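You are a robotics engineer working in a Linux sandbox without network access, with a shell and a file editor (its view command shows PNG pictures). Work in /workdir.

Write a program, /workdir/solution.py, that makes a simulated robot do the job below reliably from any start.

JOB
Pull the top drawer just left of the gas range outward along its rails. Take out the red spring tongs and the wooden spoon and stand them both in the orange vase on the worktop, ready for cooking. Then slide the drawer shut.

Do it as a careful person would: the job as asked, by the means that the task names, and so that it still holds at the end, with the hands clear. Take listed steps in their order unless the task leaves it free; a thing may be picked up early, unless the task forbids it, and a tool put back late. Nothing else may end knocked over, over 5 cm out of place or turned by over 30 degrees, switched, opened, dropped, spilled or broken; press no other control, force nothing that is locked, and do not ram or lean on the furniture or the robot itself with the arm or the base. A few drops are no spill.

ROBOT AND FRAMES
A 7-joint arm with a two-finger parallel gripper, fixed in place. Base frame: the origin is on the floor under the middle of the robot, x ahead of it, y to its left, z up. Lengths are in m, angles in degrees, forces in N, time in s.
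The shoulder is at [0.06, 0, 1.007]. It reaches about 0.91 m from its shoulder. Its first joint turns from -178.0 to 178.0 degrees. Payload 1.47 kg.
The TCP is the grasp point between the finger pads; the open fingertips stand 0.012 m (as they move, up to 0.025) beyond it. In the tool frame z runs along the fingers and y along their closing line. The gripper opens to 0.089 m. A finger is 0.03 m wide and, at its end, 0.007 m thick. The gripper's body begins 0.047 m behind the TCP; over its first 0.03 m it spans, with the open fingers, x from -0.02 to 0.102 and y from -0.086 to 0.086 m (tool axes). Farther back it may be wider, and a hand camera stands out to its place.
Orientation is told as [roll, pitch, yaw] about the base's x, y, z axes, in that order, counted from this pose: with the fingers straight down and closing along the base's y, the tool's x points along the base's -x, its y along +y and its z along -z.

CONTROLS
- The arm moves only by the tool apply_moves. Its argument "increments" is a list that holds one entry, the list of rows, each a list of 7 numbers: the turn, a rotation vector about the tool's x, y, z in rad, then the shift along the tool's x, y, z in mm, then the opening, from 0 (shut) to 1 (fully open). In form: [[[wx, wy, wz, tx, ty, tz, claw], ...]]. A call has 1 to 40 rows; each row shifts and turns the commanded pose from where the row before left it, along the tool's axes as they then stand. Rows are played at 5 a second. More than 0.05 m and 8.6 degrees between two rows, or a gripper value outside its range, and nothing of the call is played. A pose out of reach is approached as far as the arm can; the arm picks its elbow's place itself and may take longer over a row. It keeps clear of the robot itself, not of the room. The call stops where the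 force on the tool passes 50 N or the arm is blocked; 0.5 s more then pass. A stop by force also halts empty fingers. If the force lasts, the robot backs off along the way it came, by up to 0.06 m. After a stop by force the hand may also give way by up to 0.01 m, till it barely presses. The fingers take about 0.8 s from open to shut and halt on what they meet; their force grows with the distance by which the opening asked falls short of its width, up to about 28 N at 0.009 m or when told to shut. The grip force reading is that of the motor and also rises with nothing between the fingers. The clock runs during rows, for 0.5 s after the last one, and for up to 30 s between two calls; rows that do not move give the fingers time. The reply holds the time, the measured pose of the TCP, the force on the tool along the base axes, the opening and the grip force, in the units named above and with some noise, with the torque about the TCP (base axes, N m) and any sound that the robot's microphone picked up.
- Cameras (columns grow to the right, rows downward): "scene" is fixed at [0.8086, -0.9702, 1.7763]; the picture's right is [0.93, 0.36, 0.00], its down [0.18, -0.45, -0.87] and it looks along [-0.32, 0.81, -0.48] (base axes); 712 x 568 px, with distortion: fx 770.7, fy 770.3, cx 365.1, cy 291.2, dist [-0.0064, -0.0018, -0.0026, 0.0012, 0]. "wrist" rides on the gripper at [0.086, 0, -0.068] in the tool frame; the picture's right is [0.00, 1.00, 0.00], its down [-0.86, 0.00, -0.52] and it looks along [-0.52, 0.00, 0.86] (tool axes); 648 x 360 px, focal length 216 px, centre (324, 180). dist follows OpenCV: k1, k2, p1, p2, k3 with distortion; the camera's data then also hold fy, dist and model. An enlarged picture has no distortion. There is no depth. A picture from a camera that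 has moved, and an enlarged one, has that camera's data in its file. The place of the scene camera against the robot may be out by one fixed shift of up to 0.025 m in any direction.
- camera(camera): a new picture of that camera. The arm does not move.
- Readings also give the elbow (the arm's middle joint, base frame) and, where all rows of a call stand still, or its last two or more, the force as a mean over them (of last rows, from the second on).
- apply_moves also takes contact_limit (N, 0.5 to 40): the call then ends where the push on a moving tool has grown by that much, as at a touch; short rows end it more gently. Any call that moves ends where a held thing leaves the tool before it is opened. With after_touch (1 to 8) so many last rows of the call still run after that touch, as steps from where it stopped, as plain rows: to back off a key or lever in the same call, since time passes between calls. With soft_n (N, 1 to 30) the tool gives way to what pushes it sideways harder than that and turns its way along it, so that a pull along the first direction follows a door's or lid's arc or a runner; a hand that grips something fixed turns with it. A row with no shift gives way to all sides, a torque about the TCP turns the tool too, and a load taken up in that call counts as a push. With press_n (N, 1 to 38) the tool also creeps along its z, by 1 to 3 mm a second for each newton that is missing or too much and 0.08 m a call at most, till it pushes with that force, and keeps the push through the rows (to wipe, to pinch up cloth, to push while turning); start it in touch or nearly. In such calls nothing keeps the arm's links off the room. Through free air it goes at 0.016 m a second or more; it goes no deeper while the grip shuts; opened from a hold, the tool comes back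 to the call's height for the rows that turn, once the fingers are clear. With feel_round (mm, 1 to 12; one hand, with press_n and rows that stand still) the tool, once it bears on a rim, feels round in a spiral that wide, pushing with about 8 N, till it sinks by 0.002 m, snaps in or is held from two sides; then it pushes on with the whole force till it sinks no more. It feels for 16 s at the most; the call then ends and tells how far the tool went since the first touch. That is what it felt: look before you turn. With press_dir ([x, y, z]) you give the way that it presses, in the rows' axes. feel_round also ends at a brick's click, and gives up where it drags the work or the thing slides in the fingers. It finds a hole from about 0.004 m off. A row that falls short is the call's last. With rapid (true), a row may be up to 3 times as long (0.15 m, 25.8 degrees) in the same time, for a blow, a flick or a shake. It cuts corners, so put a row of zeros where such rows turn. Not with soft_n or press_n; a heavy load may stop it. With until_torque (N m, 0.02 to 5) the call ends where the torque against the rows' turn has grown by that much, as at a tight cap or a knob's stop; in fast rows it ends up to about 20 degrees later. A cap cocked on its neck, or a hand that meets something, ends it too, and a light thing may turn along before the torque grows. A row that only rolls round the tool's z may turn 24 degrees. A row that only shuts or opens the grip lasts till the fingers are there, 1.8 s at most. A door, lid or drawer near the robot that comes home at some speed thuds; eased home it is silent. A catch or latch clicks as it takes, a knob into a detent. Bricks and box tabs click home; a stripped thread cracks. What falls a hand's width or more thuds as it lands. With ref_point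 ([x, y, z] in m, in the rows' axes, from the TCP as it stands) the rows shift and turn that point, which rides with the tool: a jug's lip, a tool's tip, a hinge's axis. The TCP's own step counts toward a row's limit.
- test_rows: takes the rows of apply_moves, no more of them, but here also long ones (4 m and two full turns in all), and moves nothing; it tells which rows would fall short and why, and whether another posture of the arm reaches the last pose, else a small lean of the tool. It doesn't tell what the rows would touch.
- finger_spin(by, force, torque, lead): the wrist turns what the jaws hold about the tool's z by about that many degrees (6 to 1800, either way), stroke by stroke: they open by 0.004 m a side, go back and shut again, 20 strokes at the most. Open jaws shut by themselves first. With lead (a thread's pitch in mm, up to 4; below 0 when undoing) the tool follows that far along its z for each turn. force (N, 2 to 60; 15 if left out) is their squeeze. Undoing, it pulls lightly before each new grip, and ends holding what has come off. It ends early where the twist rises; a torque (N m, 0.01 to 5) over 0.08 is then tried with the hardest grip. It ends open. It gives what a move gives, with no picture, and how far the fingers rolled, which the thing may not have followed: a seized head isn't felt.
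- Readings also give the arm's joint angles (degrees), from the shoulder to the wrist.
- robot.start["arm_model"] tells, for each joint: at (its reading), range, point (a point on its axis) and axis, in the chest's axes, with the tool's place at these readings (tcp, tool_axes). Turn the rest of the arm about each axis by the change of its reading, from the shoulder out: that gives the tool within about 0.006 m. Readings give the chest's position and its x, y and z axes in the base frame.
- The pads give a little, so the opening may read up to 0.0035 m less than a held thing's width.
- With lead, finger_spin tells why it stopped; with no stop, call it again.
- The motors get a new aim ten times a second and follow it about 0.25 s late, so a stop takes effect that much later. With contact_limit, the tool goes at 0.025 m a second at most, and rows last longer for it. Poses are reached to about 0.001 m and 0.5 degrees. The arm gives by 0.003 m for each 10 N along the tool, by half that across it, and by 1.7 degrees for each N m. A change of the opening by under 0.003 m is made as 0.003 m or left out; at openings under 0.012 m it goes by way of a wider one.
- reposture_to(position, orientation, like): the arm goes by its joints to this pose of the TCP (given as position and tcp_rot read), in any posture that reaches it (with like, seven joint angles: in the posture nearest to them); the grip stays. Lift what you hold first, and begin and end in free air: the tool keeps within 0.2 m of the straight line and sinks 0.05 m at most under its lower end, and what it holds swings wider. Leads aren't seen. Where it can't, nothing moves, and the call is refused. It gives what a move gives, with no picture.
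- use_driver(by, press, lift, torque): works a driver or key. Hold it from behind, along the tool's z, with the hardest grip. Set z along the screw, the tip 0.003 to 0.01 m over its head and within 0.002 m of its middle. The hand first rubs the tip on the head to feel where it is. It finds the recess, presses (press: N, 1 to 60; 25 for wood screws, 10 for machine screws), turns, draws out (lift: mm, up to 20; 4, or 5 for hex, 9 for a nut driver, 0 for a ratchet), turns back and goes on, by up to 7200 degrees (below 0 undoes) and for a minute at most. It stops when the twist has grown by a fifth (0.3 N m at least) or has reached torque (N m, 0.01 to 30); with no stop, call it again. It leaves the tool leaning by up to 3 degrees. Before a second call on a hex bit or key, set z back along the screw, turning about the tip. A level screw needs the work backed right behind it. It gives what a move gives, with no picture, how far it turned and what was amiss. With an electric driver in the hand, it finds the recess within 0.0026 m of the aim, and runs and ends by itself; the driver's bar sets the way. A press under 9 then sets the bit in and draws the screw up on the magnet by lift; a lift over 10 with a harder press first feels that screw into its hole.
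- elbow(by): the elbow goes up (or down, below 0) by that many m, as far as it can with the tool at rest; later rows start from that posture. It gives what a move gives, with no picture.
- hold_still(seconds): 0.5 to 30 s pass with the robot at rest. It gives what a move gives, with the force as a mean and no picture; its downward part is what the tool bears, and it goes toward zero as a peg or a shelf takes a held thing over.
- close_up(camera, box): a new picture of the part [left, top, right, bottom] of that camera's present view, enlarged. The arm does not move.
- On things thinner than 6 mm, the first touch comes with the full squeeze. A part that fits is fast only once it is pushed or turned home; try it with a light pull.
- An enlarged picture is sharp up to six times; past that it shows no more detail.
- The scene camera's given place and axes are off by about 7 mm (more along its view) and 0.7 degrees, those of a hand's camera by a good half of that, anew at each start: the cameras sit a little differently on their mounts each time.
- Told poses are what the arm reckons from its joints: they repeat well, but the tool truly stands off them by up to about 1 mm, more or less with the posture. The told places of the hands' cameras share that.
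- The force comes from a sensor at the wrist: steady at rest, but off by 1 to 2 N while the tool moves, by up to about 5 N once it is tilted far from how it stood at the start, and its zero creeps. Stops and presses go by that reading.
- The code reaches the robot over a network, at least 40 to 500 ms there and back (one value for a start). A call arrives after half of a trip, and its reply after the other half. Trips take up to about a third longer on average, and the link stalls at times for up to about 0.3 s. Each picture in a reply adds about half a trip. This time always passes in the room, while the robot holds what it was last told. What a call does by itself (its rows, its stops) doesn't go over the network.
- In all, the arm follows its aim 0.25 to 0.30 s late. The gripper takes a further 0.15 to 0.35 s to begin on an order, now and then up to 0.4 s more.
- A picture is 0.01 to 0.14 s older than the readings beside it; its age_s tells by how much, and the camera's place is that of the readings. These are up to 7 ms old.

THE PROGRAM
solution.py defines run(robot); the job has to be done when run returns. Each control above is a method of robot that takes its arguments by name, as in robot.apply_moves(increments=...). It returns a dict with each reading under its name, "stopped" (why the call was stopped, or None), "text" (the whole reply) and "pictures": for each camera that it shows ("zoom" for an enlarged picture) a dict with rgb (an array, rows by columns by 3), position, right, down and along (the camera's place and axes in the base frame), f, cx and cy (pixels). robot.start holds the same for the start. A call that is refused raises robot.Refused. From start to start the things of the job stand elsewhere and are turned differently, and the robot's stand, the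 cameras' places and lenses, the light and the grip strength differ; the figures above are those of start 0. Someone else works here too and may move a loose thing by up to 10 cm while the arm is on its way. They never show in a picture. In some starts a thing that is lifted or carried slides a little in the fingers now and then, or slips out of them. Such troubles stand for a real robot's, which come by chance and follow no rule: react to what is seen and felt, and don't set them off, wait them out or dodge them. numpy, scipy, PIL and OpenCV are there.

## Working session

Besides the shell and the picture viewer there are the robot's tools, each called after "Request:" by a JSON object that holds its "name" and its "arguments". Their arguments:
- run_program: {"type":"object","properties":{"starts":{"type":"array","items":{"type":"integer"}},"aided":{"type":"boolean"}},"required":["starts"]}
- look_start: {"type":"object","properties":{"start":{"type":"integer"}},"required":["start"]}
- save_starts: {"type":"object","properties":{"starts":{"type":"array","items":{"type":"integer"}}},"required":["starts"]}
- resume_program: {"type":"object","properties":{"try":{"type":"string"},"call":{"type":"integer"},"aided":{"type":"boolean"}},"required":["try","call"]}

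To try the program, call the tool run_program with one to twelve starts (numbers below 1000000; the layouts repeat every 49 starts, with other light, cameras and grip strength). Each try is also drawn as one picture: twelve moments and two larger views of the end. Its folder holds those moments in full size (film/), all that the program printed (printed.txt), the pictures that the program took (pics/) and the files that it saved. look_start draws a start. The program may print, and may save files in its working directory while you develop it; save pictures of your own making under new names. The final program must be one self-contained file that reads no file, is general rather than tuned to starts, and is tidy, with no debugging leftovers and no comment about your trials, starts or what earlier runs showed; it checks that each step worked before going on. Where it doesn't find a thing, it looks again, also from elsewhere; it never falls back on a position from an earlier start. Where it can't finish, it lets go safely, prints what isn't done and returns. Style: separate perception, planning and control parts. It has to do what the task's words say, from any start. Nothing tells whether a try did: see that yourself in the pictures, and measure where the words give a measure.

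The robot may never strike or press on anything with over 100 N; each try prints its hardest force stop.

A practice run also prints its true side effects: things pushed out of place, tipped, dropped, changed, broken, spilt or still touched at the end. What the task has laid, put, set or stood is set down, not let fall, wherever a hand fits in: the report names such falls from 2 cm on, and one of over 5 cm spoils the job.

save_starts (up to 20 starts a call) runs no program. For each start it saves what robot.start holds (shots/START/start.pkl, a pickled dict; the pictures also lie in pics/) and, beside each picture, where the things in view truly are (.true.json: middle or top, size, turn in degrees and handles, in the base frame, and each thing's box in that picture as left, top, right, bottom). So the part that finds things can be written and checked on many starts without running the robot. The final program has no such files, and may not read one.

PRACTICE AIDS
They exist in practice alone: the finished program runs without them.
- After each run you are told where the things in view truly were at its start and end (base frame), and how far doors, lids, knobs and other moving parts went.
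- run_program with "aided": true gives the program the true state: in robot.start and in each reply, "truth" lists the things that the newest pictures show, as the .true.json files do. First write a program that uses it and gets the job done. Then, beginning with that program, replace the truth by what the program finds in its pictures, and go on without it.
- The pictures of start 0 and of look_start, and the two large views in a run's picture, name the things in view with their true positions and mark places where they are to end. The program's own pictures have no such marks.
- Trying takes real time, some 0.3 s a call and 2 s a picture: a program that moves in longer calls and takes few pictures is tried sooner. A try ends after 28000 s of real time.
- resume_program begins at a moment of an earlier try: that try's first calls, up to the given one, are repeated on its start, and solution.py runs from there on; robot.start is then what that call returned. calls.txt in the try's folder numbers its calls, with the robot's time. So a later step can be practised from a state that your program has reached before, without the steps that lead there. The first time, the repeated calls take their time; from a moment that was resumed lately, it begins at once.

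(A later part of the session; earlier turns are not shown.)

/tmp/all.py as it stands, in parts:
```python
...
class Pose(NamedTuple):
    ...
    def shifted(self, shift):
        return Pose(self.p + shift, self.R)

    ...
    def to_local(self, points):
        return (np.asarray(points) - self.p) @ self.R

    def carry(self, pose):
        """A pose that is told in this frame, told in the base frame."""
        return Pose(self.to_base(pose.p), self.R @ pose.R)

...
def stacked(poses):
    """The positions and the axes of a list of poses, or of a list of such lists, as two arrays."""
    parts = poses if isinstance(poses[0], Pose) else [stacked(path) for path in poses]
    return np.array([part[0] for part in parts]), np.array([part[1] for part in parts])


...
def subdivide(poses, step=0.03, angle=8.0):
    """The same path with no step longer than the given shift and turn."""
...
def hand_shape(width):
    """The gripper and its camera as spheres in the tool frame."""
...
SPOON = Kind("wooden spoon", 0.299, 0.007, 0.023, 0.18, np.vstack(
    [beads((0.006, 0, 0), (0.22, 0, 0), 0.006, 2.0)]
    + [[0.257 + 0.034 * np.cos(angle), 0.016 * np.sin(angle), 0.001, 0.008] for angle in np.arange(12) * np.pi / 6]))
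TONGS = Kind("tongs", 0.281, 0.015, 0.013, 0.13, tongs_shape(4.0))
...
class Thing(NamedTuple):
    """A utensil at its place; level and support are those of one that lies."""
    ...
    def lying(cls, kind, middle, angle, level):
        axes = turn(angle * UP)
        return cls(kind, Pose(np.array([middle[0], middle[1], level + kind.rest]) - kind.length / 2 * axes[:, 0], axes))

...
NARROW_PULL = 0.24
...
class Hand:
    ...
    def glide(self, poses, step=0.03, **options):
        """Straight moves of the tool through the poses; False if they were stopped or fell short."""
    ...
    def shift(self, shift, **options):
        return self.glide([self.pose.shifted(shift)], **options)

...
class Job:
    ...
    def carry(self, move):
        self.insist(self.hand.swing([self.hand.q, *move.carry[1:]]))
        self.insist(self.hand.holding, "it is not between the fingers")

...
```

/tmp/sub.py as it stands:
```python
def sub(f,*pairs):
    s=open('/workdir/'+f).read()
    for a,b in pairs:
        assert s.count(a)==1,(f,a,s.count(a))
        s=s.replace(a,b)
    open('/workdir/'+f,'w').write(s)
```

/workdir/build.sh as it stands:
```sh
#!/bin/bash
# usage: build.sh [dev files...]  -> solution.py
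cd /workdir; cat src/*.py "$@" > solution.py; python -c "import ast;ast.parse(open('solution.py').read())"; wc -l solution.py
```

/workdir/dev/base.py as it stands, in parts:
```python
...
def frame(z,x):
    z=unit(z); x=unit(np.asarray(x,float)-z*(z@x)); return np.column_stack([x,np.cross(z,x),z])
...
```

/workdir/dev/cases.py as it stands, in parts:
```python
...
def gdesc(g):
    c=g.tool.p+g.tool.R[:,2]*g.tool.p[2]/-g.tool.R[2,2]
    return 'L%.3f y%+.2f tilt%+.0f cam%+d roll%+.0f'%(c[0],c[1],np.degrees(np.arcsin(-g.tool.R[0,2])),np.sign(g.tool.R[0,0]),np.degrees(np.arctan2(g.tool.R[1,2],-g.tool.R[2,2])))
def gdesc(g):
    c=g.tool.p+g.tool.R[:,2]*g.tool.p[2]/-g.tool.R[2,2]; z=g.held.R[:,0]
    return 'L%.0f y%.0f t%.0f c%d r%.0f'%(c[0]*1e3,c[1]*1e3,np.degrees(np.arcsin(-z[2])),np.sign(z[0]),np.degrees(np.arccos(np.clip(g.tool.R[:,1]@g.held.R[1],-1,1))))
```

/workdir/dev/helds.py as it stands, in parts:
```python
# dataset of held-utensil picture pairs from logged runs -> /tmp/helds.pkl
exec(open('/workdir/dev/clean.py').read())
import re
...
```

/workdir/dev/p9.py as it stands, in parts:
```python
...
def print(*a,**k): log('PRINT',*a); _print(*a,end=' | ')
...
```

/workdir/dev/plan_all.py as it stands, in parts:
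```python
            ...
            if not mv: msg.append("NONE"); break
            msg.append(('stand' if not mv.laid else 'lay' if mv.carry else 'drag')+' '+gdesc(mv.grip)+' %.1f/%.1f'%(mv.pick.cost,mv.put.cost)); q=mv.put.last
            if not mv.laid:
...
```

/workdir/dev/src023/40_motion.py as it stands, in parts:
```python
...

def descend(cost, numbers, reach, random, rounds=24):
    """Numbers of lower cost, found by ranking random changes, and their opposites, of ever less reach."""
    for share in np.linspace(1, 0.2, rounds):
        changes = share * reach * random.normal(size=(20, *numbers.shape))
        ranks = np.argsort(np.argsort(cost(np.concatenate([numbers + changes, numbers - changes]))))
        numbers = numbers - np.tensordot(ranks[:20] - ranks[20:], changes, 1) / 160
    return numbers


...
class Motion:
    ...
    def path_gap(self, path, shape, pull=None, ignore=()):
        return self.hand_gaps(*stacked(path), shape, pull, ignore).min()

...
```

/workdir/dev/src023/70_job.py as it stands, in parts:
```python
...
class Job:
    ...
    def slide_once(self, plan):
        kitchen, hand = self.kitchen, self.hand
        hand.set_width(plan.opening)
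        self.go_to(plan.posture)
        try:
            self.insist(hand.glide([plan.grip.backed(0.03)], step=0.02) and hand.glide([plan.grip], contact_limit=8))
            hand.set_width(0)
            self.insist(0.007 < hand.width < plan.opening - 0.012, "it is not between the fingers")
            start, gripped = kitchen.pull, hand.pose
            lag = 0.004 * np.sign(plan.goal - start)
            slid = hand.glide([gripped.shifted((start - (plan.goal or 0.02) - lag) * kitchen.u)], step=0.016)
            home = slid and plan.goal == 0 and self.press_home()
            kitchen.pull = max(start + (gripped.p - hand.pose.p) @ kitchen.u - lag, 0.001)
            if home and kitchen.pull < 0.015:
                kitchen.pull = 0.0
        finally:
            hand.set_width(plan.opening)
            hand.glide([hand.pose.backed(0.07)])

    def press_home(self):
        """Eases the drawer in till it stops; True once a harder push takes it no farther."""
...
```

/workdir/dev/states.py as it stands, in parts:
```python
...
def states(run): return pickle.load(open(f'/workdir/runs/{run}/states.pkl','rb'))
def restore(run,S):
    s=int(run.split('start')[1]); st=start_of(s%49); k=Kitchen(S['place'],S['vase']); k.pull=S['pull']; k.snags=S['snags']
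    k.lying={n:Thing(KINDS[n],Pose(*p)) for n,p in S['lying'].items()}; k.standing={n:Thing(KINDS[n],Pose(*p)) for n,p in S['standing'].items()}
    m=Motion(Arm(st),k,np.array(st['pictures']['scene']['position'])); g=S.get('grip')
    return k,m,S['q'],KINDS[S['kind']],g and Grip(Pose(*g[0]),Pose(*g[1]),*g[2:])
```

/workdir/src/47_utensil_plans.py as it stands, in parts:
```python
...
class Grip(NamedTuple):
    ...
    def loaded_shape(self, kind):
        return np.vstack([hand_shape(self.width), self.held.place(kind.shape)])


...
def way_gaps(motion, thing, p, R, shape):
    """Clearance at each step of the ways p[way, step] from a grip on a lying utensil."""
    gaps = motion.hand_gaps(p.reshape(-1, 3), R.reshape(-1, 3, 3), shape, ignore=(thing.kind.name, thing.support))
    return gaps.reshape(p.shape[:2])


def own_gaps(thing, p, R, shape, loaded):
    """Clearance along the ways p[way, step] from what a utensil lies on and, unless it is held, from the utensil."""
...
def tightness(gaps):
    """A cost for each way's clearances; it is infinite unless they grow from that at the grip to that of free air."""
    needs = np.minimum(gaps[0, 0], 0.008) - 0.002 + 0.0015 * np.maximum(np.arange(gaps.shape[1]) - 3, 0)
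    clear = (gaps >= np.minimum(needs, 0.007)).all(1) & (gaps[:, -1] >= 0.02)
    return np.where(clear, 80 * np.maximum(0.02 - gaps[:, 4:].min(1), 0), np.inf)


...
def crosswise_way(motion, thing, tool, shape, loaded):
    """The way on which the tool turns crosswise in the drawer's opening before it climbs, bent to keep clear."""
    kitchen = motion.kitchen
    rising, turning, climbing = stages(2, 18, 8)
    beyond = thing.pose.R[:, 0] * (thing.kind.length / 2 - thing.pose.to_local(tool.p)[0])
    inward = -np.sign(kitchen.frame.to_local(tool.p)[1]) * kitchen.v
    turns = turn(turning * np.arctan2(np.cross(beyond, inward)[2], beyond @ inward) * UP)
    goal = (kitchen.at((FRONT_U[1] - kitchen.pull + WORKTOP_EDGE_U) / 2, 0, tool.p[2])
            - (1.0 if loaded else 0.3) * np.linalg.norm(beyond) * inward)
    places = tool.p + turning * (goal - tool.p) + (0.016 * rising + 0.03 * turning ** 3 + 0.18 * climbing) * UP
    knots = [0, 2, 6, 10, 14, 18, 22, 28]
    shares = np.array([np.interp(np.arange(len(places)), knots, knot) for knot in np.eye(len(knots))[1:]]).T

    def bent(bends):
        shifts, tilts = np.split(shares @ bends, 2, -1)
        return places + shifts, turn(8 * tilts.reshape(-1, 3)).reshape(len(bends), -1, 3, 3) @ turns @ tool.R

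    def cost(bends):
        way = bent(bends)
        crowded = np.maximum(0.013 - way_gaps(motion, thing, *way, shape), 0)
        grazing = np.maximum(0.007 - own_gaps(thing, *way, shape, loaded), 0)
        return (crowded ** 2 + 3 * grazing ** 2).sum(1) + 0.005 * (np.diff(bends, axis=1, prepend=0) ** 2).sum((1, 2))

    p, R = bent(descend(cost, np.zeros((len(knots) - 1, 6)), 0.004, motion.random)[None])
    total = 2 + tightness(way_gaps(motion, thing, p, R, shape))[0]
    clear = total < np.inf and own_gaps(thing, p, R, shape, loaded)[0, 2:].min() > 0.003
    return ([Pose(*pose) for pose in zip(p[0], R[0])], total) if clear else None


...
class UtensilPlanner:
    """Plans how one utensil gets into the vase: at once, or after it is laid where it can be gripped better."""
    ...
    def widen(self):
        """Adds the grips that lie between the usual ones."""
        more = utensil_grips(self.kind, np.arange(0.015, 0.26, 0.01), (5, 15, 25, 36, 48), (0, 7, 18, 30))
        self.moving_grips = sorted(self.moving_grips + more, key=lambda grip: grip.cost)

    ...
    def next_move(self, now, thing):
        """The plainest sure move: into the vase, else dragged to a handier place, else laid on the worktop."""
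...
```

```bash
cd /workdir; cat > /tmp/e.py <<'E'
exec(open('/workdir/dev/sub.py').read())
sub('src/47_utensil_plans.py',
('(0.016 * rising + 0.03 * turning ** 3','(0.028 * rising + 0.03 * turning ** 3'),
('np.maximum(0.013 - way_gaps(motion, thing, *way, shape), 0)','np.maximum(0.012 - way_gaps(motion, thing, *way, shape), 0)'),
('(crowded ** 2 + 3 * grazing ** 2)','(crowded ** 2 + grazing ** 2)'),
('total = 2 + tightness(way_gaps(motion, thing, p, R, shape))[0]','total = 2 + tightness(way_gaps(motion, thing, p, R, shape) + 0.001)[0]'))
sub('src/40_motion.py',('rounds=24','rounds=32'))
E
python3 /tmp/e.py; ./build.sh; cat > /tmp/h4.py <<'E'
exec(open('/workdir/dev/clean.py').read())
run='023_start191'; S=states(run); k,m,q,kind,_=restore(run,S[0]); PULL=float(sys.argv[1]); d=PULL-k.pull; k.pull=PULL
k.lying={n:Thing(t.kind,t.pose.shifted(-d*k.u)) for n,t in k.lying.items()}
for kind in (TONGS,SPOON):
    P=UtensilPlanner(m,kind); th=k.lying[kind.name]
    for _ in range(5):
        t0=time.time(); mv=P.next_move(q,th)
        if not mv: print('(wide) %.0fs'%(time.time()-t0)); P.widen(); mv=P.next_move(q,th)
        if not mv: print("NONE"); break
        fine=subdivide(mv.pick.way_out,.004,1.5); ig=(kind.name,th.support); fin=subdivide(mv.pick.way_in,.004,1.5); sh=hand_shape(mv.grip.opening)
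        print(kind.name,'%.0fs'%(time.time()-t0),('stand' if not mv.laid else 'lay' if mv.carry else 'drag'),gdesc(mv.grip),'%.1f/%.1f'%(mv.pick.cost,mv.put.cost),'steps',len(mv.pick.way_in),len(mv.pick.way_out),'fine gap in %.0f own %.0f out %.0f'%(1e3*m.path_gap(fin,sh,ignore=ig),1e3*own_gaps(th,*stacked(fin[:-3]),sh,False).min(),1e3*m.path_gap(fine[4:],mv.grip.loaded_shape(kind),ignore=ig)),flush=True); q=mv.put.last
        if not mv.laid: k.standing[kind.name]=Thing(kind,mv.put.way_in[-1].carry(mv.grip.held)); break
        th=mv.laid; k.lying[kind.name]=th; print('   ->',np.round(k.frame.to_local(th.ends),3).tolist())
    del k.lying[kind.name]
E
(time OMP_NUM_THREADS=1 python3 /tmp/h4.py .1965) > /tmp/o1 2>&1 & (time OMP_NUM_THREADS=1 python3 /tmp/h4.py .200) > /tmp/o2 2>&1; wait; cat /tmp/o1 /tmp/o2; cat src/45_drawer_plans.py | head -40; grep -h "slide_once goal" runs/023_start93/calls.log runs/023_start191/calls.log runs/021_start142/calls.log
```

```text
2660 solution.py
(wide) 15s
tongs 65s drag L255 y-31 t5 c-1 r7 10.2/10.2 steps 29 3 fine gap in 3 own 4 out 5
   -> [[0.198, -0.087, 0.747], [-0.082, -0.087, 0.747]]
tongs 108s stand L250 y-31 t-0 c-1 r0 6.9/0.5 steps 29 29 fine gap in 9 own 4 out 7
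wooden spoon 9s lay L35 y0 t-0 c1 r0 6.6/-0.0 steps 29 29 fine gap in 9 own 5 out 9
   -> [[0.015, 0.129, 0.921], [0.165, -0.129, 0.921]]
wooden spoon 9s stand L200 y0 t10 c-1 r0 -0.0/0.7 steps 13 13 fine gap in 78 own 9 out 70

real	3m12.605s
user	2m57.070s
sys	0m13.669s
(wide) 23s
tongs 81s drag L215 y27 t15 c-1 r30 15.9/15.9 steps 29 3 fine gap in 3 own 5 out 6
   -> [[0.195, -0.087, 0.747], [-0.086, -0.087, 0.747]]
tongs 145s stand L250 y-31 t-0 c-1 r0 6.6/1.6 steps 29 29 fine gap in 11 own 5 out 7
wooden spoon 8s lay L35 y0 t-0 c1 r0 6.0/-0.0 steps 29 29 fine gap in 11 own 6 out 10
   -> [[0.015, 0.129, 0.921], [0.165, -0.129, 0.921]]
wooden spoon 8s stand L200 y0 t-0 c1 r0 -0.0/1.7 steps 13 13 fine gap in 78 own 8 out 70

real	4m3.357s
user	3m43.242s
sys	0m18.245s
# ======================================================================
# Planning: the drawer
# ======================================================================

BAR_OPENING = 0.036
FRONT_OPENING = 0.046


class Slide(NamedTuple):
    """A grip on the drawer, the posture to approach it from and how far it slides the drawer."""
    posture: np.ndarray
    grip: Pose
    opening: float
    goal: float


def widest_pull(kitchen, spare):
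    """How far the drawer can come out before it nears the robot's stand."""
    pulls = np.arange(0, DRAWER_TRAVEL, 0.002)
    board = [(FRONT_U[0], v, 0.73) for v in np.linspace(-FRONT_HALF, FRONT_HALF, 107)]
    bar = [(-BAR_RADIUS, v, BAR_Z) for v in np.linspace(-BAR_HALF, BAR_HALF, 20)]
    points = kitchen.frame.to_base(board + bar) - pulls[:, None, None] * kitchen.u
    column = np.linalg.norm(points[..., :2] - ARM_COLUMN[:2], axis=-1) - ARM_COLUMN[2]
    gaps = np.minimum(box_gaps(points, STAND_BOXES), column).min(1)
    return pulls[np.logical_and.accumulate(gaps > spare)].max(initial=0)


def bar_grips(kitchen):
    """Grips on the handle of the shut drawer: tilted over the bar, square to it or at a slant."""
    grips = []
    for tilt, side in product(np.radians([42, 55, 70]), (-1, 1)):
        square = tool_axes(np.sin(tilt) * kitchen.u - np.cos(tilt) * UP, side * kitchen.v)
        for slant, along in ((0, -0.025), (0, 0.025), (20, 0), (-20, 0), (-40, 0)):
            place = kitchen.at(0, along, BAR_Z) - (0.009 if slant == 0 else 0.010) * square[:, 2]
            grips.append(Pose(place, square @ turn([0, np.radians(slant), 0])))
    return grips


def front_grips(kitchen):
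    """Grips from above on the front board of the shut drawer."""
< slide_once goal 0.202 pull 0.198
< slide_once goal 0.000 pull 0.000
< slide_once goal 0.202 pull 0.196
< slide_once goal 0.000 pull 0.000
< slide_once goal 0.202 pull 0.196
< slide_once goal 0.000 pull 0.000
```

```bash
cd /workdir; cat > /tmp/e.py <<'E'
exec(open('/workdir/dev/sub.py').read())
sub('src/70_job.py',
('''            slid = hand.glide([gripped.shifted((start - (plan.goal or 0.02) - lag) * kitchen.u)], step=0.016)
            home = slid and plan.goal == 0 and self.press_home()
''','''            end = gripped.shifted((start - (plan.goal or 0.02) - lag) * kitchen.u)
            slid = hand.glide([end], step=0.016)
            if slid and 0 < plan.goal < NARROW_PULL:
                hand.shift(min((end.p - hand.pose.p) @ kitchen.u, 0) * kitchen.u, step=0.003)
            home = slid and plan.goal == 0 and self.press_home()
'''))
E
sed -n 40,87p src/45_drawer_plans.py
```

```text
    """Grips from above on the front board of the shut drawer."""
    return [Pose(kitchen.at(np.mean(FRONT_U), along, FRONT_TOP_Z - 0.002),
                 tool_axes(np.sin(lean) * kitchen.v - np.cos(lean) * UP, side * kitchen.v))
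            for along in np.linspace(-0.16, 0.16, 5) for side in (-1, 1) for lean in np.radians([-25, 0, 25])]


def plan_slide(motion, now, grips, opening, goal, touched):
    """Among the grips, the one that slides the drawer farthest toward the goal, or None."""
    kitchen, shape = motion.kitchen, hand_shape(opening)
    start = kitchen.pull
    pulls = np.linspace(start, goal, int(np.ceil(abs(goal - start) / 0.02)) + 1)
    backs = [0.07, 0.045, 0.02]
    all_pulls = np.concatenate([np.full(len(backs), start), pulls])
    paths = [[grip.shifted(-start * kitchen.u).backed(back) for back in backs]
             + [grip.shifted(-pull * kitchen.u) for pull in pulls] for grip in grips]
    index, postures, gaps = motion.options(paths, shape, all_pulls)
    hand = np.array([motion.hand_gaps(*stacked(path), shape, all_pulls, touched) for path in paths])
    good = np.logical_and.accumulate((gaps > ARM_CLEARANCE) & (hand[index] > 0.001), 1)
    best = None
    for last in range(len(all_pulls) - 1, len(backs), -1):
        chosen = np.flatnonzero(good[:, last])
        if len(chosen) == 0:
            continue
        leaving = [[paths[i][last].backed(back) for back in backs[::-1]] for i in index[chosen]]
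        out, out_gaps = motion.follow(postures[chosen, last], *stacked(leaving), shape, all_pulls[last])
        costs = (motion.strain(np.concatenate([postures[chosen, :last + 1], out], 1),
                               np.concatenate([gaps[chosen, :last + 1], out_gaps], 1))
                 + 0.1 * np.linalg.norm(postures[chosen, 0] - now, axis=1)
                 + 12 * abs(all_pulls[last] - goal) + 1e3 * (out_gaps.min(1) < ARM_CLEARANCE))
        k = int(np.argmin(costs))
        if costs[k] < 1e3 and (best is None or costs[k] < best[0]):
            grip = paths[index[chosen[k]]][len(backs)]
            best = costs[k], Slide(postures[chosen[k], 0], grip, opening, all_pulls[last])


def next_slide(motion, now, goal, failed):
    """The slide by the handle, or by the front board if that gets nearer the goal; in none of the failed attitudes."""
    kitchen, plans = motion.kitchen, []
    for part, grips, opening in (("bar", bar_grips(kitchen), BAR_OPENING),
                                 ("front", front_grips(kitchen), FRONT_OPENING)):
        untried = [grip for grip in grips if all(np.abs(grip.R - axes).max() > 0.1 for axes in failed)]
        plans.append(plan_slide(motion, now, untried or grips, opening, goal, (part,)))
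        if plans[0] and abs(plans[0].goal - goal) <= 0.01:
            break
    return min(filter(None, plans), key=lambda plan: abs(plan.goal - goal), default=None)
```

```bash
cd /workdir; python3 /tmp/e.py; ./build.sh; python3 dev/lint.py; (time OMP_NUM_THREADS=1 python3 /tmp/h4.py .202) > /tmp/o1 2>&1 & (time OMP_NUM_THREADS=1 python3 /tmp/h4.py .204) > /tmp/o2 2>&1; wait; cat /tmp/o1 /tmp/o2; ./build.sh dev/spy.py dev/p9.py
```

```text
2663 solution.py
long route 33
tongs 26s lay L255 y-31 t-0 c-1 r0 7.4/-0.0 steps 29 29 fine gap in 7 own 5 out 7
   -> [[0.05, 0.14, 0.929], [0.05, -0.14, 0.929]]
tongs 2s stand L195 y25 t-0 c-1 r0 -0.0/0.8 steps 13 13 fine gap in 78 own 7 out 67
wooden spoon 10s lay L35 y0 t-0 c1 r0 5.9/-0.0 steps 29 29 fine gap in 12 own 7 out 11
   -> [[0.015, 0.129, 0.921], [0.165, -0.129, 0.921]]
wooden spoon 9s stand L200 y0 t-0 c1 r0 -0.0/2.4 steps 13 13 fine gap in 78 own 8 out 70

real	0m47.469s
user	0m42.990s
sys	0m4.044s
tongs 29s lay L255 y-31 t-0 c-1 r0 7.0/-0.0 steps 29 29 fine gap in 9 own 5 out 6
   -> [[0.05, 0.14, 0.929], [0.05, -0.14, 0.929]]
tongs 2s stand L205 y26 t-0 c-1 r0 -0.0/0.7 steps 13 13 fine gap in 78 own 7 out 67
wooden spoon 10s lay L35 y0 t-0 c1 r0 5.9/-0.0 steps 29 29 fine gap in 12 own 6 out 11
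   -> [[0.015, 0.129, 0.921], [0.165, -0.129, 0.921]]
wooden spoon 9s stand L200 y0 t-0 c-1 r0 0.0/2.0 steps 13 13 fine gap in 78 own 8 out 70

real	0m50.796s
user	0m46.941s
sys	0m3.183s
2754 solution.py
```

Request:
{"name": "run_program", "arguments": {"starts": [240,289,338], "aided": true}}

```text
start 240: the program ran to its end; ended at 515 s after 179 calls; force stops 0; side effects: none; picture: runs/024_start240/film.png
truly, at the start (base frame, m): pan cabinet right drawer middle [0.297, 0.609, 0.77], slid to 0.0 (shut 0.0, open 0.4); vase middle [0.185, 0.741, 1.0], turned -116.0 degrees
truly, at the end (base frame, m): pan cabinet right drawer middle [0.297, 0.609, 0.77], slid to 0.0 (shut 0.0, open 0.4); tongs middle [0.167, 0.748, 1.062], turned 102.0 degrees; vase middle [0.185, 0.741, 1.0], turned -116.0 degrees; wooden spoon middle [0.2, 0.729, 1.058], turned -58.0 degrees
truly, parts that move: pan cabinet right drawer slides from 0 (shut) to 400 (open) mm: 0 at the start, 0 to 202.8 on the way, 0 at the end; left front burner knob turns from 0 (shut) to 180 (open) degrees: 0 at the start, 0 to 0 on the way, 0 at the end; pan cabinet left drawer slides from 0 (shut) to 400 (open) mm: 0 at the start, 0 to 0 on the way, 0 at the end; left rear burner knob turns from 0 (shut) to 180 (open) degrees: 0 at the start, 0 to 0 on the way, 0 at the end; pan cabinet right door turns from 0 (shut) to 100 (open) degrees: 0 at the start, 0 to 0 on the way, 0 at the end; plate cupboard right door turns from 0 (shut) to 100 (open) degrees: 0 at the start, 0 to 0 on the way, 0 at the end
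T:drag L255 t-0 T:stand L250 t-0 The tongs: stopped in row 5: the force on the tool changed by as much as was asked; the commanded pose now lies on the row's line, as far along as the tool got | T:stand L250 t-0 (retry) W:lay L35 t-0 W:stand L200 t-0 Done: the tongs and the spoon stand in the vase, and the drawer is shut. |

start 289: the program ran to its end; ended at 341 s after 140 calls; force stops 0; side effects: none; picture: runs/024_start289/film.png
truly, at the start (base frame, m): pan cabinet right drawer middle [0.297, 0.609, 0.77], slid to 0.0 (shut 0.0, open 0.4); vase middle [0.185, 0.741, 1.0], turned -116.0 degrees
truly, at the end (base frame, m): pan cabinet right drawer middle [0.297, 0.609, 0.77], slid to 0.0 (shut 0.0, open 0.4); tongs middle [0.182, 0.758, 1.063], turned 35.0 degrees; vase middle [0.185, 0.741, 1.0], turned -116.0 degrees; wooden spoon middle [0.167, 0.729, 1.059], turned -147.0 degrees
truly, parts that move: pan cabinet right drawer slides from 0 (shut) to 400 (open) mm: 0 at the start, 0 to 205.7 on the way, 0 at the end; left front burner knob turns from 0 (shut) to 180 (open) degrees: 0 at the start, 0 to 0 on the way, 0 at the end; left rear burner knob turns from 0 (shut) to 180 (open) degrees: 0 at the start, 0 to 0 on the way, 0 at the end; pan cabinet right door turns from 0 (shut) to 100 (open) degrees: 0 at the start, 0 to 0 on the way, 0 at the end; pan cabinet left drawer slides from 0 (shut) to 400 (open) mm: 0 at the start, 0 to 0 on the way, 0 at the end
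T:lay L255 t-0 T:stand L205 t-0 W:lay L35 t-0 W:stand L200 t-0 Done: the tongs and the spoon stand in the vase, and the drawer is shut. |

start 338: the program ran to its end; ended at 426 s after 166 calls; force stops 0; side effects: none; picture: runs/024_start338/film.png
truly, at the start (base frame, m): pan cabinet right drawer middle [0.297, 0.609, 0.77], slid to 0.0 (shut 0.0, open 0.4); vase middle [0.185, 0.741, 1.0], turned -116.0 degrees; rubber glove middle [-0.095, 0.408, 0.905]; rubber glove middle [-0.226, 0.408, 0.905]
truly, at the end (base frame, m): pan cabinet right drawer middle [0.297, 0.609, 0.77], slid to 0.0 (shut 0.0, open 0.4); tongs middle [0.167, 0.748, 1.064], turned 105.0 degrees; vase middle [0.185, 0.741, 1.0], turned -116.0 degrees; wooden spoon middle [0.177, 0.722, 1.058], turned -100.0 degrees; rubber glove middle [-0.095, 0.408, 0.905]; rubber glove middle [-0.226, 0.408, 0.905]
truly, parts that move: pan cabinet right drawer slides from 0 (shut) to 400 (open) mm: 0 at the start, 0 to 205.1 on the way, 0 at the end; left front burner knob turns from 0 (shut) to 180 (open) degrees: 0 at the start, 0 to 0 on the way, 0 at the end; left rear burner knob turns from 0 (shut) to 180 (open) degrees: 0 at the start, 0 to 0 on the way, 0 at the end; pan cabinet right door turns from 0 (shut) to 100 (open) degrees: 0 at the start, 0 to 0 on the way, 0 at the end; pan cabinet left drawer slides from 0 (shut) to 400 (open) mm: 0 at the start, 0 to 0 on the way, 0 at the end
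T:lay L255 t5 T:stand L205 t-0 (retry) W:lay L35 t-0 W:stand L200 t-0 Done: the tongs and the spoon stand in the vase, and the drawer is shut. |
```

View /workdir/runs/024_start240/film.png

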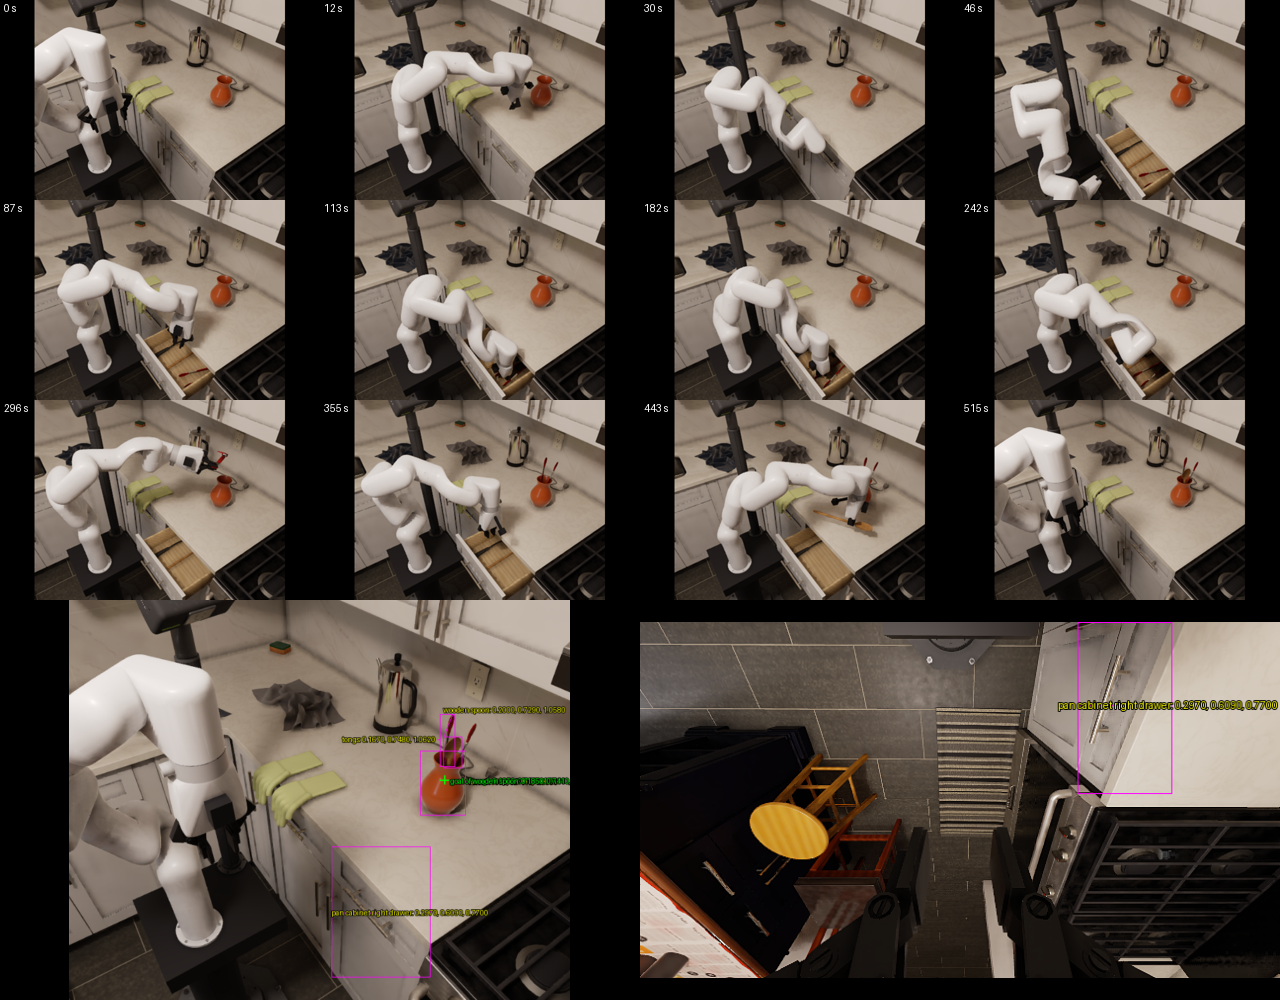

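```bash
cd /workdir; cp -r src dev/src024; grep -n "STOP\|carry_out\|PRINT\|look_over (" runs/024_start240/calls.log | sed 's/q \[.*\] //' | cut -c1-230
```

```text
31:< look_over ('FOUND', ['floor', False, 'pull 0.203 true 0.203', 'ton [1, -3, -2] tilt0 at [0.19, -0.16, -0.08, -0.1]', 'woo [-13, 1, 0] tilt0 at [-0.09, 0.01, 0.21, 0.02]', 'tur [-2, -2, 5] tilt0 at [-0.13, 0.11, 0.2, 0.11]'])
32:> carry_out ('tongs', 'drag L255 t-0 c-1 r12', 'cost 14.0 14.0')
43:  #41 apply t106  [0.3764, 0.3375, 0.7606] F [-0.1, -0.3, 0.1] T [0.05, -0.01, -0.02] w 0.0244  {'contact_limit': 3} STOP stopped in row 20: the force on the tool changed by as much as was asked; the commanded pose now lies on 
55:< look_over ('FOUND', ['floor', False, 'pull 0.203 true 0.203', 'woo [-1, -4, 0] tilt0 at [-0.09, 0.01, 0.21, 0.02]', 'tur [-1, -4, 5] tilt0 at [-0.13, 0.11, 0.2, 0.11]', 'ton [0, 0, -1] tilt0 at [0.19, -0.09, -0.09, -0.08]'])
56:> carry_out ('tongs', 'stand L250 t-0 c-1 r0', 'cost 6.4 0.9')
64:  #56 apply t177  [0.348, 0.3299, 0.7578] F [-0.4, -0.6, -0.2] T [0.07, -0.06, -0.01] w 0.0241  {'contact_limit': 3} STOP stopped in row 16: the force on the tool changed by as much as was asked; the commanded pose now lies on 
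68:  #59 apply t182  [0.3601, 0.3188, 0.7694] F [-0.8, 0.2, 0.1] T [-0.1, -0.01, -0.02] w 0.005  {'contact_limit': 10} STOP stopped in row 5: the force on the tool changed by as much as was asked; the commanded pose now lies on th
70:  #61 apply t185  [0.3556, 0.3178, 0.7693] F [-0.1, -1.4, 0.3] T [0.0, -0.03, -0.05] w 0.005  {'contact_limit': 6} STOP stopped in row 3: the force on the tool changed by as much as was asked; the commanded pose now lies on the
74:< carry_out RAISES stopped in row 5: the force on the tool changed by as much as was asked; the commanded pose now lies on the row's line, as far along as the tool got
75:PRINT The tongs: stopped in row 5: the force on the tool changed by as much as was asked; the commanded pose now lies on the row's line, as far along as the tool got
85:< look_over ('FOUND', ['floor', 'rise 0', 'pull 0.203 true 0.203', 'woo [1, -4, 0] tilt0 at [-0.09, 0.01, 0.21, 0.02]', 'tur [-1, -5, 5] tilt0 at [-0.13, 0.11, 0.2, 0.11]', 'ton [0, -1, 0] tilt0 at [0.18, -0.09, -0.1, -0.08]'])
86:> carry_out ('tongs', 'stand L250 t-0 c-1 r0', 'cost 6.5 0.8')
96:  #81 apply t264  [0.3504, 0.3187, 0.7579] F [-0.8, -0.3, 0.2] T [0.04, -0.04, 0.01] w 0.0238  {'contact_limit': 3} STOP stopped in row 14: the force on the tool changed by as much as was asked; the commanded pose now lies on t
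127:  #101 apply t319  [0.2146, 0.7492, 1.173] F [0.4, -0.1, -0.1] T [-0.01, -0.02, -0.05] w 0.005  {'contact_limit': 3} STOP stopped in row 13: the force on the tool changed by as much as was asked; the commanded pose now lies on
144:< look_over ('FOUND', ['floor', False, 'pull 0.203 true 0.203', 'tur [-1, -2, 5] tilt0 at [-0.13, 0.11, 0.2, 0.11]', 'woo [-2, 0, 1] tilt0 at [-0.09, 0.01, 0.21, 0.02]'])
145:> carry_out ('wooden spoon', 'lay L35 t-0 c1 r0', 'cost 5.8 -0.0')
153:  #119 apply t370  [0.2885, 0.3259, 0.7576] F [-0.8, -1.0, 0.8] T [0.07, -0.06, 0.0] w 0.0251  {'contact_limit': 3} STOP stopped in row 17: the force on the tool changed by as much as was asked; the commanded pose now lies on 
161:  #125 apply t396  [0.2007, 0.4203, 0.9393] F [0.2, -0.2, 0.2] T [0.03, 0.02, 0.01] w 0.0125  {'contact_limit': 5} STOP stopped in row 3: the force on the tool changed by as much as was asked; the commanded pose now lies on th
169:< look_over ('FOUND', ['worktop', False, 'pull 0.203 true 0.203', 'tur [-1, -2, 5] tilt0 at [-0.13, 0.11, 0.2, 0.11]', 'woo [1, 0, 3] tilt0 at [0.02, 0.13, 0.17, -0.13]'])
170:> carry_out ('wooden spoon', 'stand L200 t-0 c-1 r0', 'cost 0.1 0.7')
181:  #140 apply t435  [0.3469, 0.5053, 0.9392] F [-0.7, -0.6, 0.9] T [0.06, -0.08, 0.01] w 0.0261  {'contact_limit': 3} STOP stopped in row 4: the force on the tool changed by as much as was asked; the commanded pose now lies on 
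199:  #152 apply t465  [0.1957, 0.7116, 1.1092] F [-0.4, -0.3, 0.9] T [0.03, 0.06, -0.16] w 0.0109  {'contact_limit': 3} STOP stopped in row 14: the force on the tool changed by as much as was asked; the commanded pose now lies on
225:  #173 apply t505  [0.3002, 0.3806, 0.7951] F [-0.1, -1.6, 0.2] T [-0.02, 0.07, -0.05] w 0.0116  {'contact_limit': 10} STOP stopped in row 7: the force on the tool changed by as much as was asked; the commanded pose now lies o
226:  #174 apply t507  [0.3003, 0.381, 0.7947] F [0.6, -0.4, 0.3] T [-0.08, 0.04, -0.09] w 0.0116  {'contact_limit': 16} STOP stopped in row 4: the force on the tool changed by as much as was asked; the commanded pose now lies on 
234:PRINT Done: the tongs and the spoon stand in the vase, and the drawer is shut.
```

```bash
cd /workdir; ./build.sh; python3 dev/lint.py; cp solution.py dev/sol025.py; grep -n "truth\|pickle\|open(" solution.py; python3 -c "
import random,os
used={int(d.split('start')[1]) for d in os.listdir('runs') if 'start' in d}
r=random.SystemRandom(); s=[]
while len(s)<12:
    x=r.randrange(1000,1000000)
    if x not in used: s.append(x)
print(s,[x%49 for x in s])"
```

```text
2663 solution.py
long route 33
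1812:def room_to_open(motion, way):
2635:            hand.glide([room_to_open(self.motion, way)])
[257920, 674528, 797767, 964187, 224691, 753425, 875786, 215998, 406640, 583006, 424764, 191809] [33, 43, 47, 14, 26, 1, 9, 6, 38, 4, 32, 23]
```

Request:
{"name": "run_program", "arguments": {"starts": [257920,674528,797767,964187,224691,753425,875786,215998,406640,583006,424764,191809]}}

```text
start 257920: the program ran to its end; ended at 341 s after 141 calls; force stops 0; side effects: none; picture: runs/025_start257920/film.png
truly, at the start (base frame, m): pan cabinet right drawer middle [0.709, 0.303, 0.77], slid to 0.0 (shut 0.0, open 0.4); vase middle [0.806, 0.192, 1.0], turned 148.0 degrees
truly, at the end (base frame, m): pan cabinet right drawer middle [0.709, 0.303, 0.77], slid to 0.0 (shut 0.0, open 0.4); tongs middle [0.8, 0.209, 1.062], turned 51.0 degrees; vase middle [0.806, 0.192, 1.0], turned 148.0 degrees; wooden spoon middle [0.796, 0.172, 1.061], turned -105.0 degrees
truly, parts that move: pan cabinet right drawer slides from 0 (shut) to 400 (open) mm: 0 at the start, 0 to 353.5 on the way, 0 at the end; left front burner knob turns from 0 (shut) to 180 (open) degrees: 0 at the start, 0 to 0 on the way, 0 at the end; left rear burner knob turns from 0 (shut) to 180 (open) degrees: 0 at the start, 0 to 0 on the way, 0 at the end; pan cabinet right door turns from 0 (shut) to 100 (open) degrees: 0 at the start, 0 to 0 on the way, 0 at the end; oven light key slides from 0 (shut) to 2 (open) mm: -0 at the start, -0 to -0 on the way, -0 at the end; pan cabinet left drawer slides from 0 (shut) to 400 (open) mm: 0 at the start, 0 to 0 on the way, 0 at the end
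The tongs: stopped in row 9: the held thing left the tool; the commanded pose is now the measured one
Done: the tongs and the spoon stand in the vase, and the drawer is shut.

start 674528: the program ran to its end; ended at 606 s after 215 calls; force stops 0; side effects: none; picture: runs/025_start674528/film.png
truly, at the start (base frame, m): pan cabinet right drawer middle [0.357, 0.716, 0.77], slid to 0.0 (shut 0.0, open 0.4); vase middle [0.447, 0.708, 1.0], turned -156.0 degrees
truly, at the end (base frame, m): pan cabinet right drawer middle [0.357, 0.716, 0.77], slid to 0.0 (shut 0.0, open 0.4); tongs middle [0.445, 0.725, 1.063], turned 41.0 degrees; vase middle [0.447, 0.708, 1.0], turned -156.0 degrees; wooden spoon middle [0.431, 0.696, 1.058], turned -140.0 degrees
truly, parts that move: pan cabinet right drawer slides from 0 (shut) to 400 (open) mm: 0 at the start, 0 to 304.9 on the way, 0 at the end; left front burner knob turns from 0 (shut) to 180 (open) degrees: 0 at the start, 0 to 0 on the way, 0 at the end; left rear burner knob turns from 0 (shut) to 180 (open) degrees: 0 at the start, 0 to 0 on the way, 0 at the end; pan cabinet right door turns from 0 (shut) to 100 (open) degrees: 0 at the start, 0 to 0 on the way, 0 at the end
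The tongs: it does not lie where it was seen
Done: the tongs and the spoon stand in the vase, and the drawer is shut.

start 797767: the program ran to its end; ended at 356 s after 166 calls; force stops 0; side effects: none; picture: runs/025_start797767/film.png
truly, at the start (base frame, m): pan cabinet right drawer middle [0.809, -0.197, 0.77], slid to 0.0 (shut 0.0, open 0.4); vase middle [0.655, -0.341, 1.0], turned -176.0 degrees
truly, at the end (base frame, m): pan cabinet right drawer middle [0.809, -0.197, 0.77], slid to 0.0 (shut 0.0, open 0.4); tongs middle [0.664, -0.326, 1.061], turned 12.0 degrees; vase middle [0.655, -0.341, 1.0], turned -176.0 degrees; wooden spoon middle [0.636, -0.348, 1.058], turned -159.0 degrees
truly, parts that move: pan cabinet right drawer slides from 0 (shut) to 400 (open) mm: 0 at the start, 0 to 384.6 on the way, 0 at the end; left front burner knob turns from 0 (shut) to 180 (open) degrees: 0 at the start, 0 to 0 on the way, 0 at the end; left rear burner knob turns from 0 (shut) to 180 (open) degrees: 0 at the start, 0 to 0 on the way, 0 at the end; pan cabinet right door turns from 0 (shut) to 100 (open) degrees: 0 at the start, 0 to 0 on the way, 0 at the end; pan cabinet left drawer slides from 0 (shut) to 400 (open) mm: 0 at the start, 0 to 0 on the way, 0 at the end
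The tongs: it does not lie where it was seen
Done: the tongs and the spoon stand in the vase, and the drawer is shut.

start 964187: the program ran to its end; ended at 451 s after 174 calls; force stops 0; side effects: none; picture: runs/025_start964187/film.png
truly, at the start (base frame, m): pan cabinet right drawer middle [0.247, 0.659, 0.77], slid to 0.0 (shut 0.0, open 0.4); vase middle [0.118, 0.776, 1.0], turned 141.0 degrees
truly, at the end (base frame, m): pan cabinet right drawer middle [0.247, 0.659, 0.77], slid to 0.0 (shut 0.0, open 0.4); tongs middle [0.101, 0.781, 1.057], turned 111.0 degrees; vase middle [0.11, 0.77, 1.0], turned 126.0 degrees; wooden spoon middle [0.11, 0.747, 1.058], turned -121.0 degrees
truly, parts that move: pan cabinet right drawer slides from 0 (shut) to 400 (open) mm: 0 at the start, 0 to 246 on the way, 0 at the end; pan cabinet right door turns from 0 (shut) to 100 (open) degrees: 0 at the start, 0 to 0 on the way, 0 at the end; left front burner knob turns from 0 (shut) to 180 (open) degrees: 0 at the start, 0 to 0 on the way, 0 at the end; left rear burner knob turns from 0 (shut) to 180 (open) degrees: 0 at the start, 0 to 0 on the way, 0 at the end; pan cabinet left drawer slides from 0 (shut) to 400 (open) mm: 0 at the start, 0 to 0 on the way, 0 at the end
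Done: the tongs and the spoon stand in the vase, and the drawer is shut.

start 224691: the program ran to its end; ended at 558 s after 256 calls; force stops 0; side effects: none; picture: runs/025_start224691/film.png
truly, at the start (base frame, m): pan cabinet right drawer middle [0.428, 0.575, 0.77], slid to 0.0 (shut 0.0, open 0.4); vase middle [0.48, 0.685, 1.0], turned 31.0 degrees
truly, at the end (base frame, m): pan cabinet right drawer middle [0.428, 0.575, 0.77], slid to 0.0 (shut 0.0, open 0.4); tongs middle [0.468, 0.698, 1.058], turned 72.0 degrees; vase middle [0.48, 0.685, 1.0], turned 31.0 degrees; wooden spoon middle [0.492, 0.685, 1.065], turned 12.0 degrees
truly, parts that move: pan cabinet right drawer slides from 0 (shut) to 400 (open) mm: 0 at the start, 0 to 248.5 on the way, 0 at the end; left front burner knob turns from 0 (shut) to 180 (open) degrees: 0 at the start, 0 to 0 on the way, 0 at the end; left rear burner knob turns from 0 (shut) to 180 (open) degrees: 0 at the start, 0 to 0 on the way, 0 at the end; pan cabinet right door turns from 0 (shut) to 100 (open) degrees: 0 at the start, 0 to 0 on the way, 0 at the end; pan cabinet left drawer slides from 0 (shut) to 400 (open) mm: 0 at the start, 0 to 0 on the way, 0 at the end
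The wooden spoon: it cannot be stood in the vase as it is held
Done: the tongs and the spoon stand in the vase, and the drawer is shut.

start 753425: the program ran to its end; ended at 238 s after 100 calls; force stops 0; side effects: none; picture: runs/025_start753425/film.png
truly, at the start (base frame, m): pan cabinet right drawer middle [0.746, 0.469, 0.77], slid to 0.0 (shut 0.0, open 0.4); vase middle [0.665, 0.354, 1.0], turned 62.0 degrees
truly, at the end (base frame, m): pan cabinet right drawer middle [0.746, 0.469, 0.77], slid to 0.0 (shut 0.0, open 0.4); tongs middle [0.675, 0.367, 1.062], turned -11.0 degrees; vase middle [0.665, 0.354, 1.0], turned 62.0 degrees; wooden spoon middle [0.645, 0.358, 1.058], turned 167.0 degrees
truly, parts that move: pan cabinet right drawer slides from 0 (shut) to 400 (open) mm: 0 at the start, 0 to 385.8 on the way, 0 at the end; left front burner knob turns from 0 (shut) to 180 (open) degrees: 0 at the start, 0 to 0 on the way, 0 at the end; left rear burner knob turns from 0 (shut) to 180 (open) degrees: 0 at the start, 0 to 0 on the way, 0 at the end
Done: the tongs and the spoon stand in the vase, and the drawer is shut.

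start 875786: the program ran to its end; ended at 225 s after 101 calls; force stops 0; side effects: none; picture: runs/025_start875786/film.png
truly, at the start (base frame, m): pan cabinet right drawer middle [0.859, -0.147, 0.77], slid to 0.0 (shut 0.0, open 0.4); vase middle [0.848, -0.174, 1.0], turned 44.0 degrees
truly, at the end (base frame, m): pan cabinet right drawer middle [0.859, -0.147, 0.77], slid to 0.0 (shut 0.0, open 0.4); tongs middle [0.857, -0.159, 1.062], turned 10.0 degrees; vase middle [0.848, -0.174, 1.0], turned 44.0 degrees; wooden spoon middle [0.828, -0.177, 1.058], turned -173.0 degrees
truly, parts that move: pan cabinet right drawer slides from 0 (shut) to 400 (open) mm: 0 at the start, 0 to 388.7 on the way, 0 at the end; left front burner knob turns from 0 (shut) to 180 (open) degrees: 0 at the start, 0 to 0 on the way, 0 at the end; pan cabinet right door turns from 0 (shut) to 100 (open) degrees: 0 at the start, 0 to 0 on the way, 0 at the end
Done: the tongs and the spoon stand in the vase, and the drawer is shut.

start 215998: the program ran to its end; ended at 375 s after 165 calls; force stops 0; side effects: none; picture: runs/025_start215998/film.png
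truly, at the start (base frame, m): pan cabinet right drawer middle [0.645, -0.499, 0.77], slid to 0.0 (shut 0.0, open 0.4); vase middle [0.528, -0.445, 1.0], turned -92.0 degrees
truly, at the end (base frame, m): pan cabinet right drawer middle [0.645, -0.499, 0.77], slid to 0.0 (shut 0.0, open 0.4); tongs middle [0.518, -0.46, 1.063], turned -61.0 degrees; vase middle [0.528, -0.445, 1.0], turned -92.0 degrees; wooden spoon middle [0.519, -0.428, 1.058], turned 113.0 degrees
truly, parts that move: pan cabinet right drawer slides from 0 (shut) to 400 (open) mm: 0 at the start, 0 to 389.2 on the way, 0 at the end; left front burner knob turns from 0 (shut) to 180 (open) degrees: 0 at the start, 0 to 0 on the way, 0 at the end; left rear burner knob turns from 0 (shut) to 180 (open) degrees: 0 at the start, 0 to 0 on the way, 0 at the end; pan cabinet right door turns from 0 (shut) to 100 (open) degrees: 0 at the start, 0 to 0 on the way, 0 at the end
The tongs: stopped in row 15: the held thing left the tool; the commanded pose is now the measured one
Done: the tongs and the spoon stand in the vase, and the drawer is shut.

start 406640: the program ran to its end; ended at 262 s after 123 calls; force stops 0; side effects: none; picture: runs/025_start406640/film.png
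truly, at the start (base frame, m): pan cabinet right drawer middle [0.759, 0.353, 0.77], slid to 0.0 (shut 0.0, open 0.4); vase middle [0.868, 0.271, 1.0], turned 21.0 degrees; left front burner knob middle [0.505, 0.021, 0.866], turned to 0.0 degrees (shut 0.0, open 180.0)
truly, at the end (base frame, m): pan cabinet right drawer middle [0.759, 0.353, 0.77], slid to 0.0 (shut 0.0, open 0.4); tongs middle [0.861, 0.288, 1.061], turned 67.0 degrees; vase middle [0.868, 0.271, 1.0], turned 21.0 degrees; wooden spoon middle [0.859, 0.25, 1.059], turned -115.0 degrees; left front burner knob middle [0.505, 0.021, 0.866], turned to 0.0 degrees (shut 0.0, open 180.0)
truly, parts that move: pan cabinet right drawer slides from 0 (shut) to 400 (open) mm: 0 at the start, 0 to 388.8 on the way, 0 at the end; left front burner knob turns from 0 (shut) to 180 (open) degrees: 0 at the start, 0 to 0 on the way, 0 at the end; pan cabinet right door turns from 0 (shut) to 100 (open) degrees: 0 at the start, 0 to 0 on the way, 0 at the end; left rear burner knob turns from 0 (shut) to 180 (open) degrees: 0 at the start, 0 to 0 on the way, 0 at the end
Done: the tongs and the spoon stand in the vase, and the drawer is shut.

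start 583006: the program ran to its end; ended at 389 s after 175 calls; force stops 0; side effects: none; picture: runs/025_start583006/film.png
truly, at the start (base frame, m): pan cabinet right drawer middle [0.247, 0.759, 0.77], slid to 0.0 (shut 0.0, open 0.4); vase middle [0.083, 0.775, 1.0], turned -163.0 degrees
truly, at the end (base frame, m): pan cabinet right drawer middle [0.247, 0.759, 0.77], slid to 0.0 (shut 0.0, open 0.4); tongs middle [0.069, 0.785, 1.062], turned 86.0 degrees; vase middle [0.083, 0.775, 1.0], turned -163.0 degrees; wooden spoon middle [0.091, 0.755, 1.058], turned -74.0 degrees
truly, parts that move: pan cabinet right drawer slides from 0 (shut) to 400 (open) mm: 0 at the start, 0 to 351.4 on the way, 0 at the end; left front burner knob turns from 0 (shut) to 180 (open) degrees: 0 at the start, 0 to 0 on the way, 0 at the end; left rear burner knob turns from 0 (shut) to 180 (open) degrees: 0 at the start, 0 to 0 on the way, 0 at the end; pan cabinet right door turns from 0 (shut) to 100 (open) degrees: 0 at the start, 0 to 0 on the way, 0 at the end; pan cabinet left drawer slides from 0 (shut) to 400 (open) mm: 0 at the start, 0 to 0 on the way, 0 at the end; oven temperature knob turns from 0 (shut) to 260 (open) degrees: 0 at the start, 0 to 0 on the way, 0 at the end
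The wooden spoon: stopped in row 4: the held thing left the tool; the commanded pose is now the measured one
The wooden spoon: it does not lie where it was seen
Done: the tongs and the spoon stand in the vase, and the drawer is shut.

start 424764: the program ran to its end; ended at 274 s after 129 calls; force stops 0; side effects: none; picture: runs/025_start424764/film.png
truly, at the start (base frame, m): pan cabinet right drawer middle [0.859, 0.053, 0.77], slid to 0.0 (shut 0.0, open 0.4); vase middle [0.725, 0.236, 1.0], turned -149.0 degrees
truly, at the end (base frame, m): pan cabinet right drawer middle [0.859, 0.053, 0.77], slid to 0.0 (shut 0.0, open 0.4); tongs middle [0.722, 0.253, 1.062], turned 57.0 degrees; vase middle [0.725, 0.236, 1.0], turned -149.0 degrees; wooden spoon middle [0.708, 0.231, 1.057], turned -158.0 degrees
truly, parts that move: pan cabinet right drawer slides from 0 (shut) to 400 (open) mm: 0 at the start, 0 to 388.1 on the way, 0 at the end; left front burner knob turns from 0 (shut) to 180 (open) degrees: 0 at the start, 0 to 0 on the way, 0 at the end; left rear burner knob turns from 0 (shut) to 180 (open) degrees: 0 at the start, 0 to 0 on the way, 0 at the end
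Done: the tongs and the spoon stand in the vase, and the drawer is shut.

start 191809: the program ran to its end; ended at 259 s after 119 calls; force stops 0; side effects: none; picture: runs/025_start191809/film.png
truly, at the start (base frame, m): pan cabinet right drawer middle [0.446, 0.659, 0.77], slid to 0.0 (shut 0.0, open 0.4); vase middle [0.291, 0.746, 1.0], turned -34.0 degrees; rubber glove middle [0.055, 0.458, 0.905]; rubber glove middle [-0.076, 0.458, 0.905]
truly, at the end (base frame, m): pan cabinet right drawer middle [0.446, 0.659, 0.77], slid to 0.0 (shut 0.0, open 0.4); tongs middle [0.273, 0.743, 1.062], turned 136.0 degrees; vase middle [0.291, 0.746, 1.0], turned -34.0 degrees; wooden spoon middle [0.309, 0.731, 1.06], turned -35.0 degrees; rubber glove middle [0.055, 0.458, 0.905]; rubber glove middle [-0.076, 0.458, 0.905]
truly, parts that move: pan cabinet right drawer slides from 0 (shut) to 400 (open) mm: 0 at the start, 0 to 380.8 on the way, 0 at the end; left front burner knob turns from 0 (shut) to 180 (open) degrees: 0 at the start, 0 to 0 on the way, 0 at the end; left rear burner knob turns from 0 (shut) to 180 (open) degrees: 0 at the start, 0 to 0 on the way, 0 at the end; pan cabinet right door turns from 0 (shut) to 100 (open) degrees: 0 at the start, 0 to 0 on the way, 0 at the end; pan cabinet left drawer slides from 0 (shut) to 400 (open) mm: 0 at the start, 0 to 0 on the way, 0 at the end
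Done: the tongs and the spoon stand in the vase, and the drawer is shut.
```

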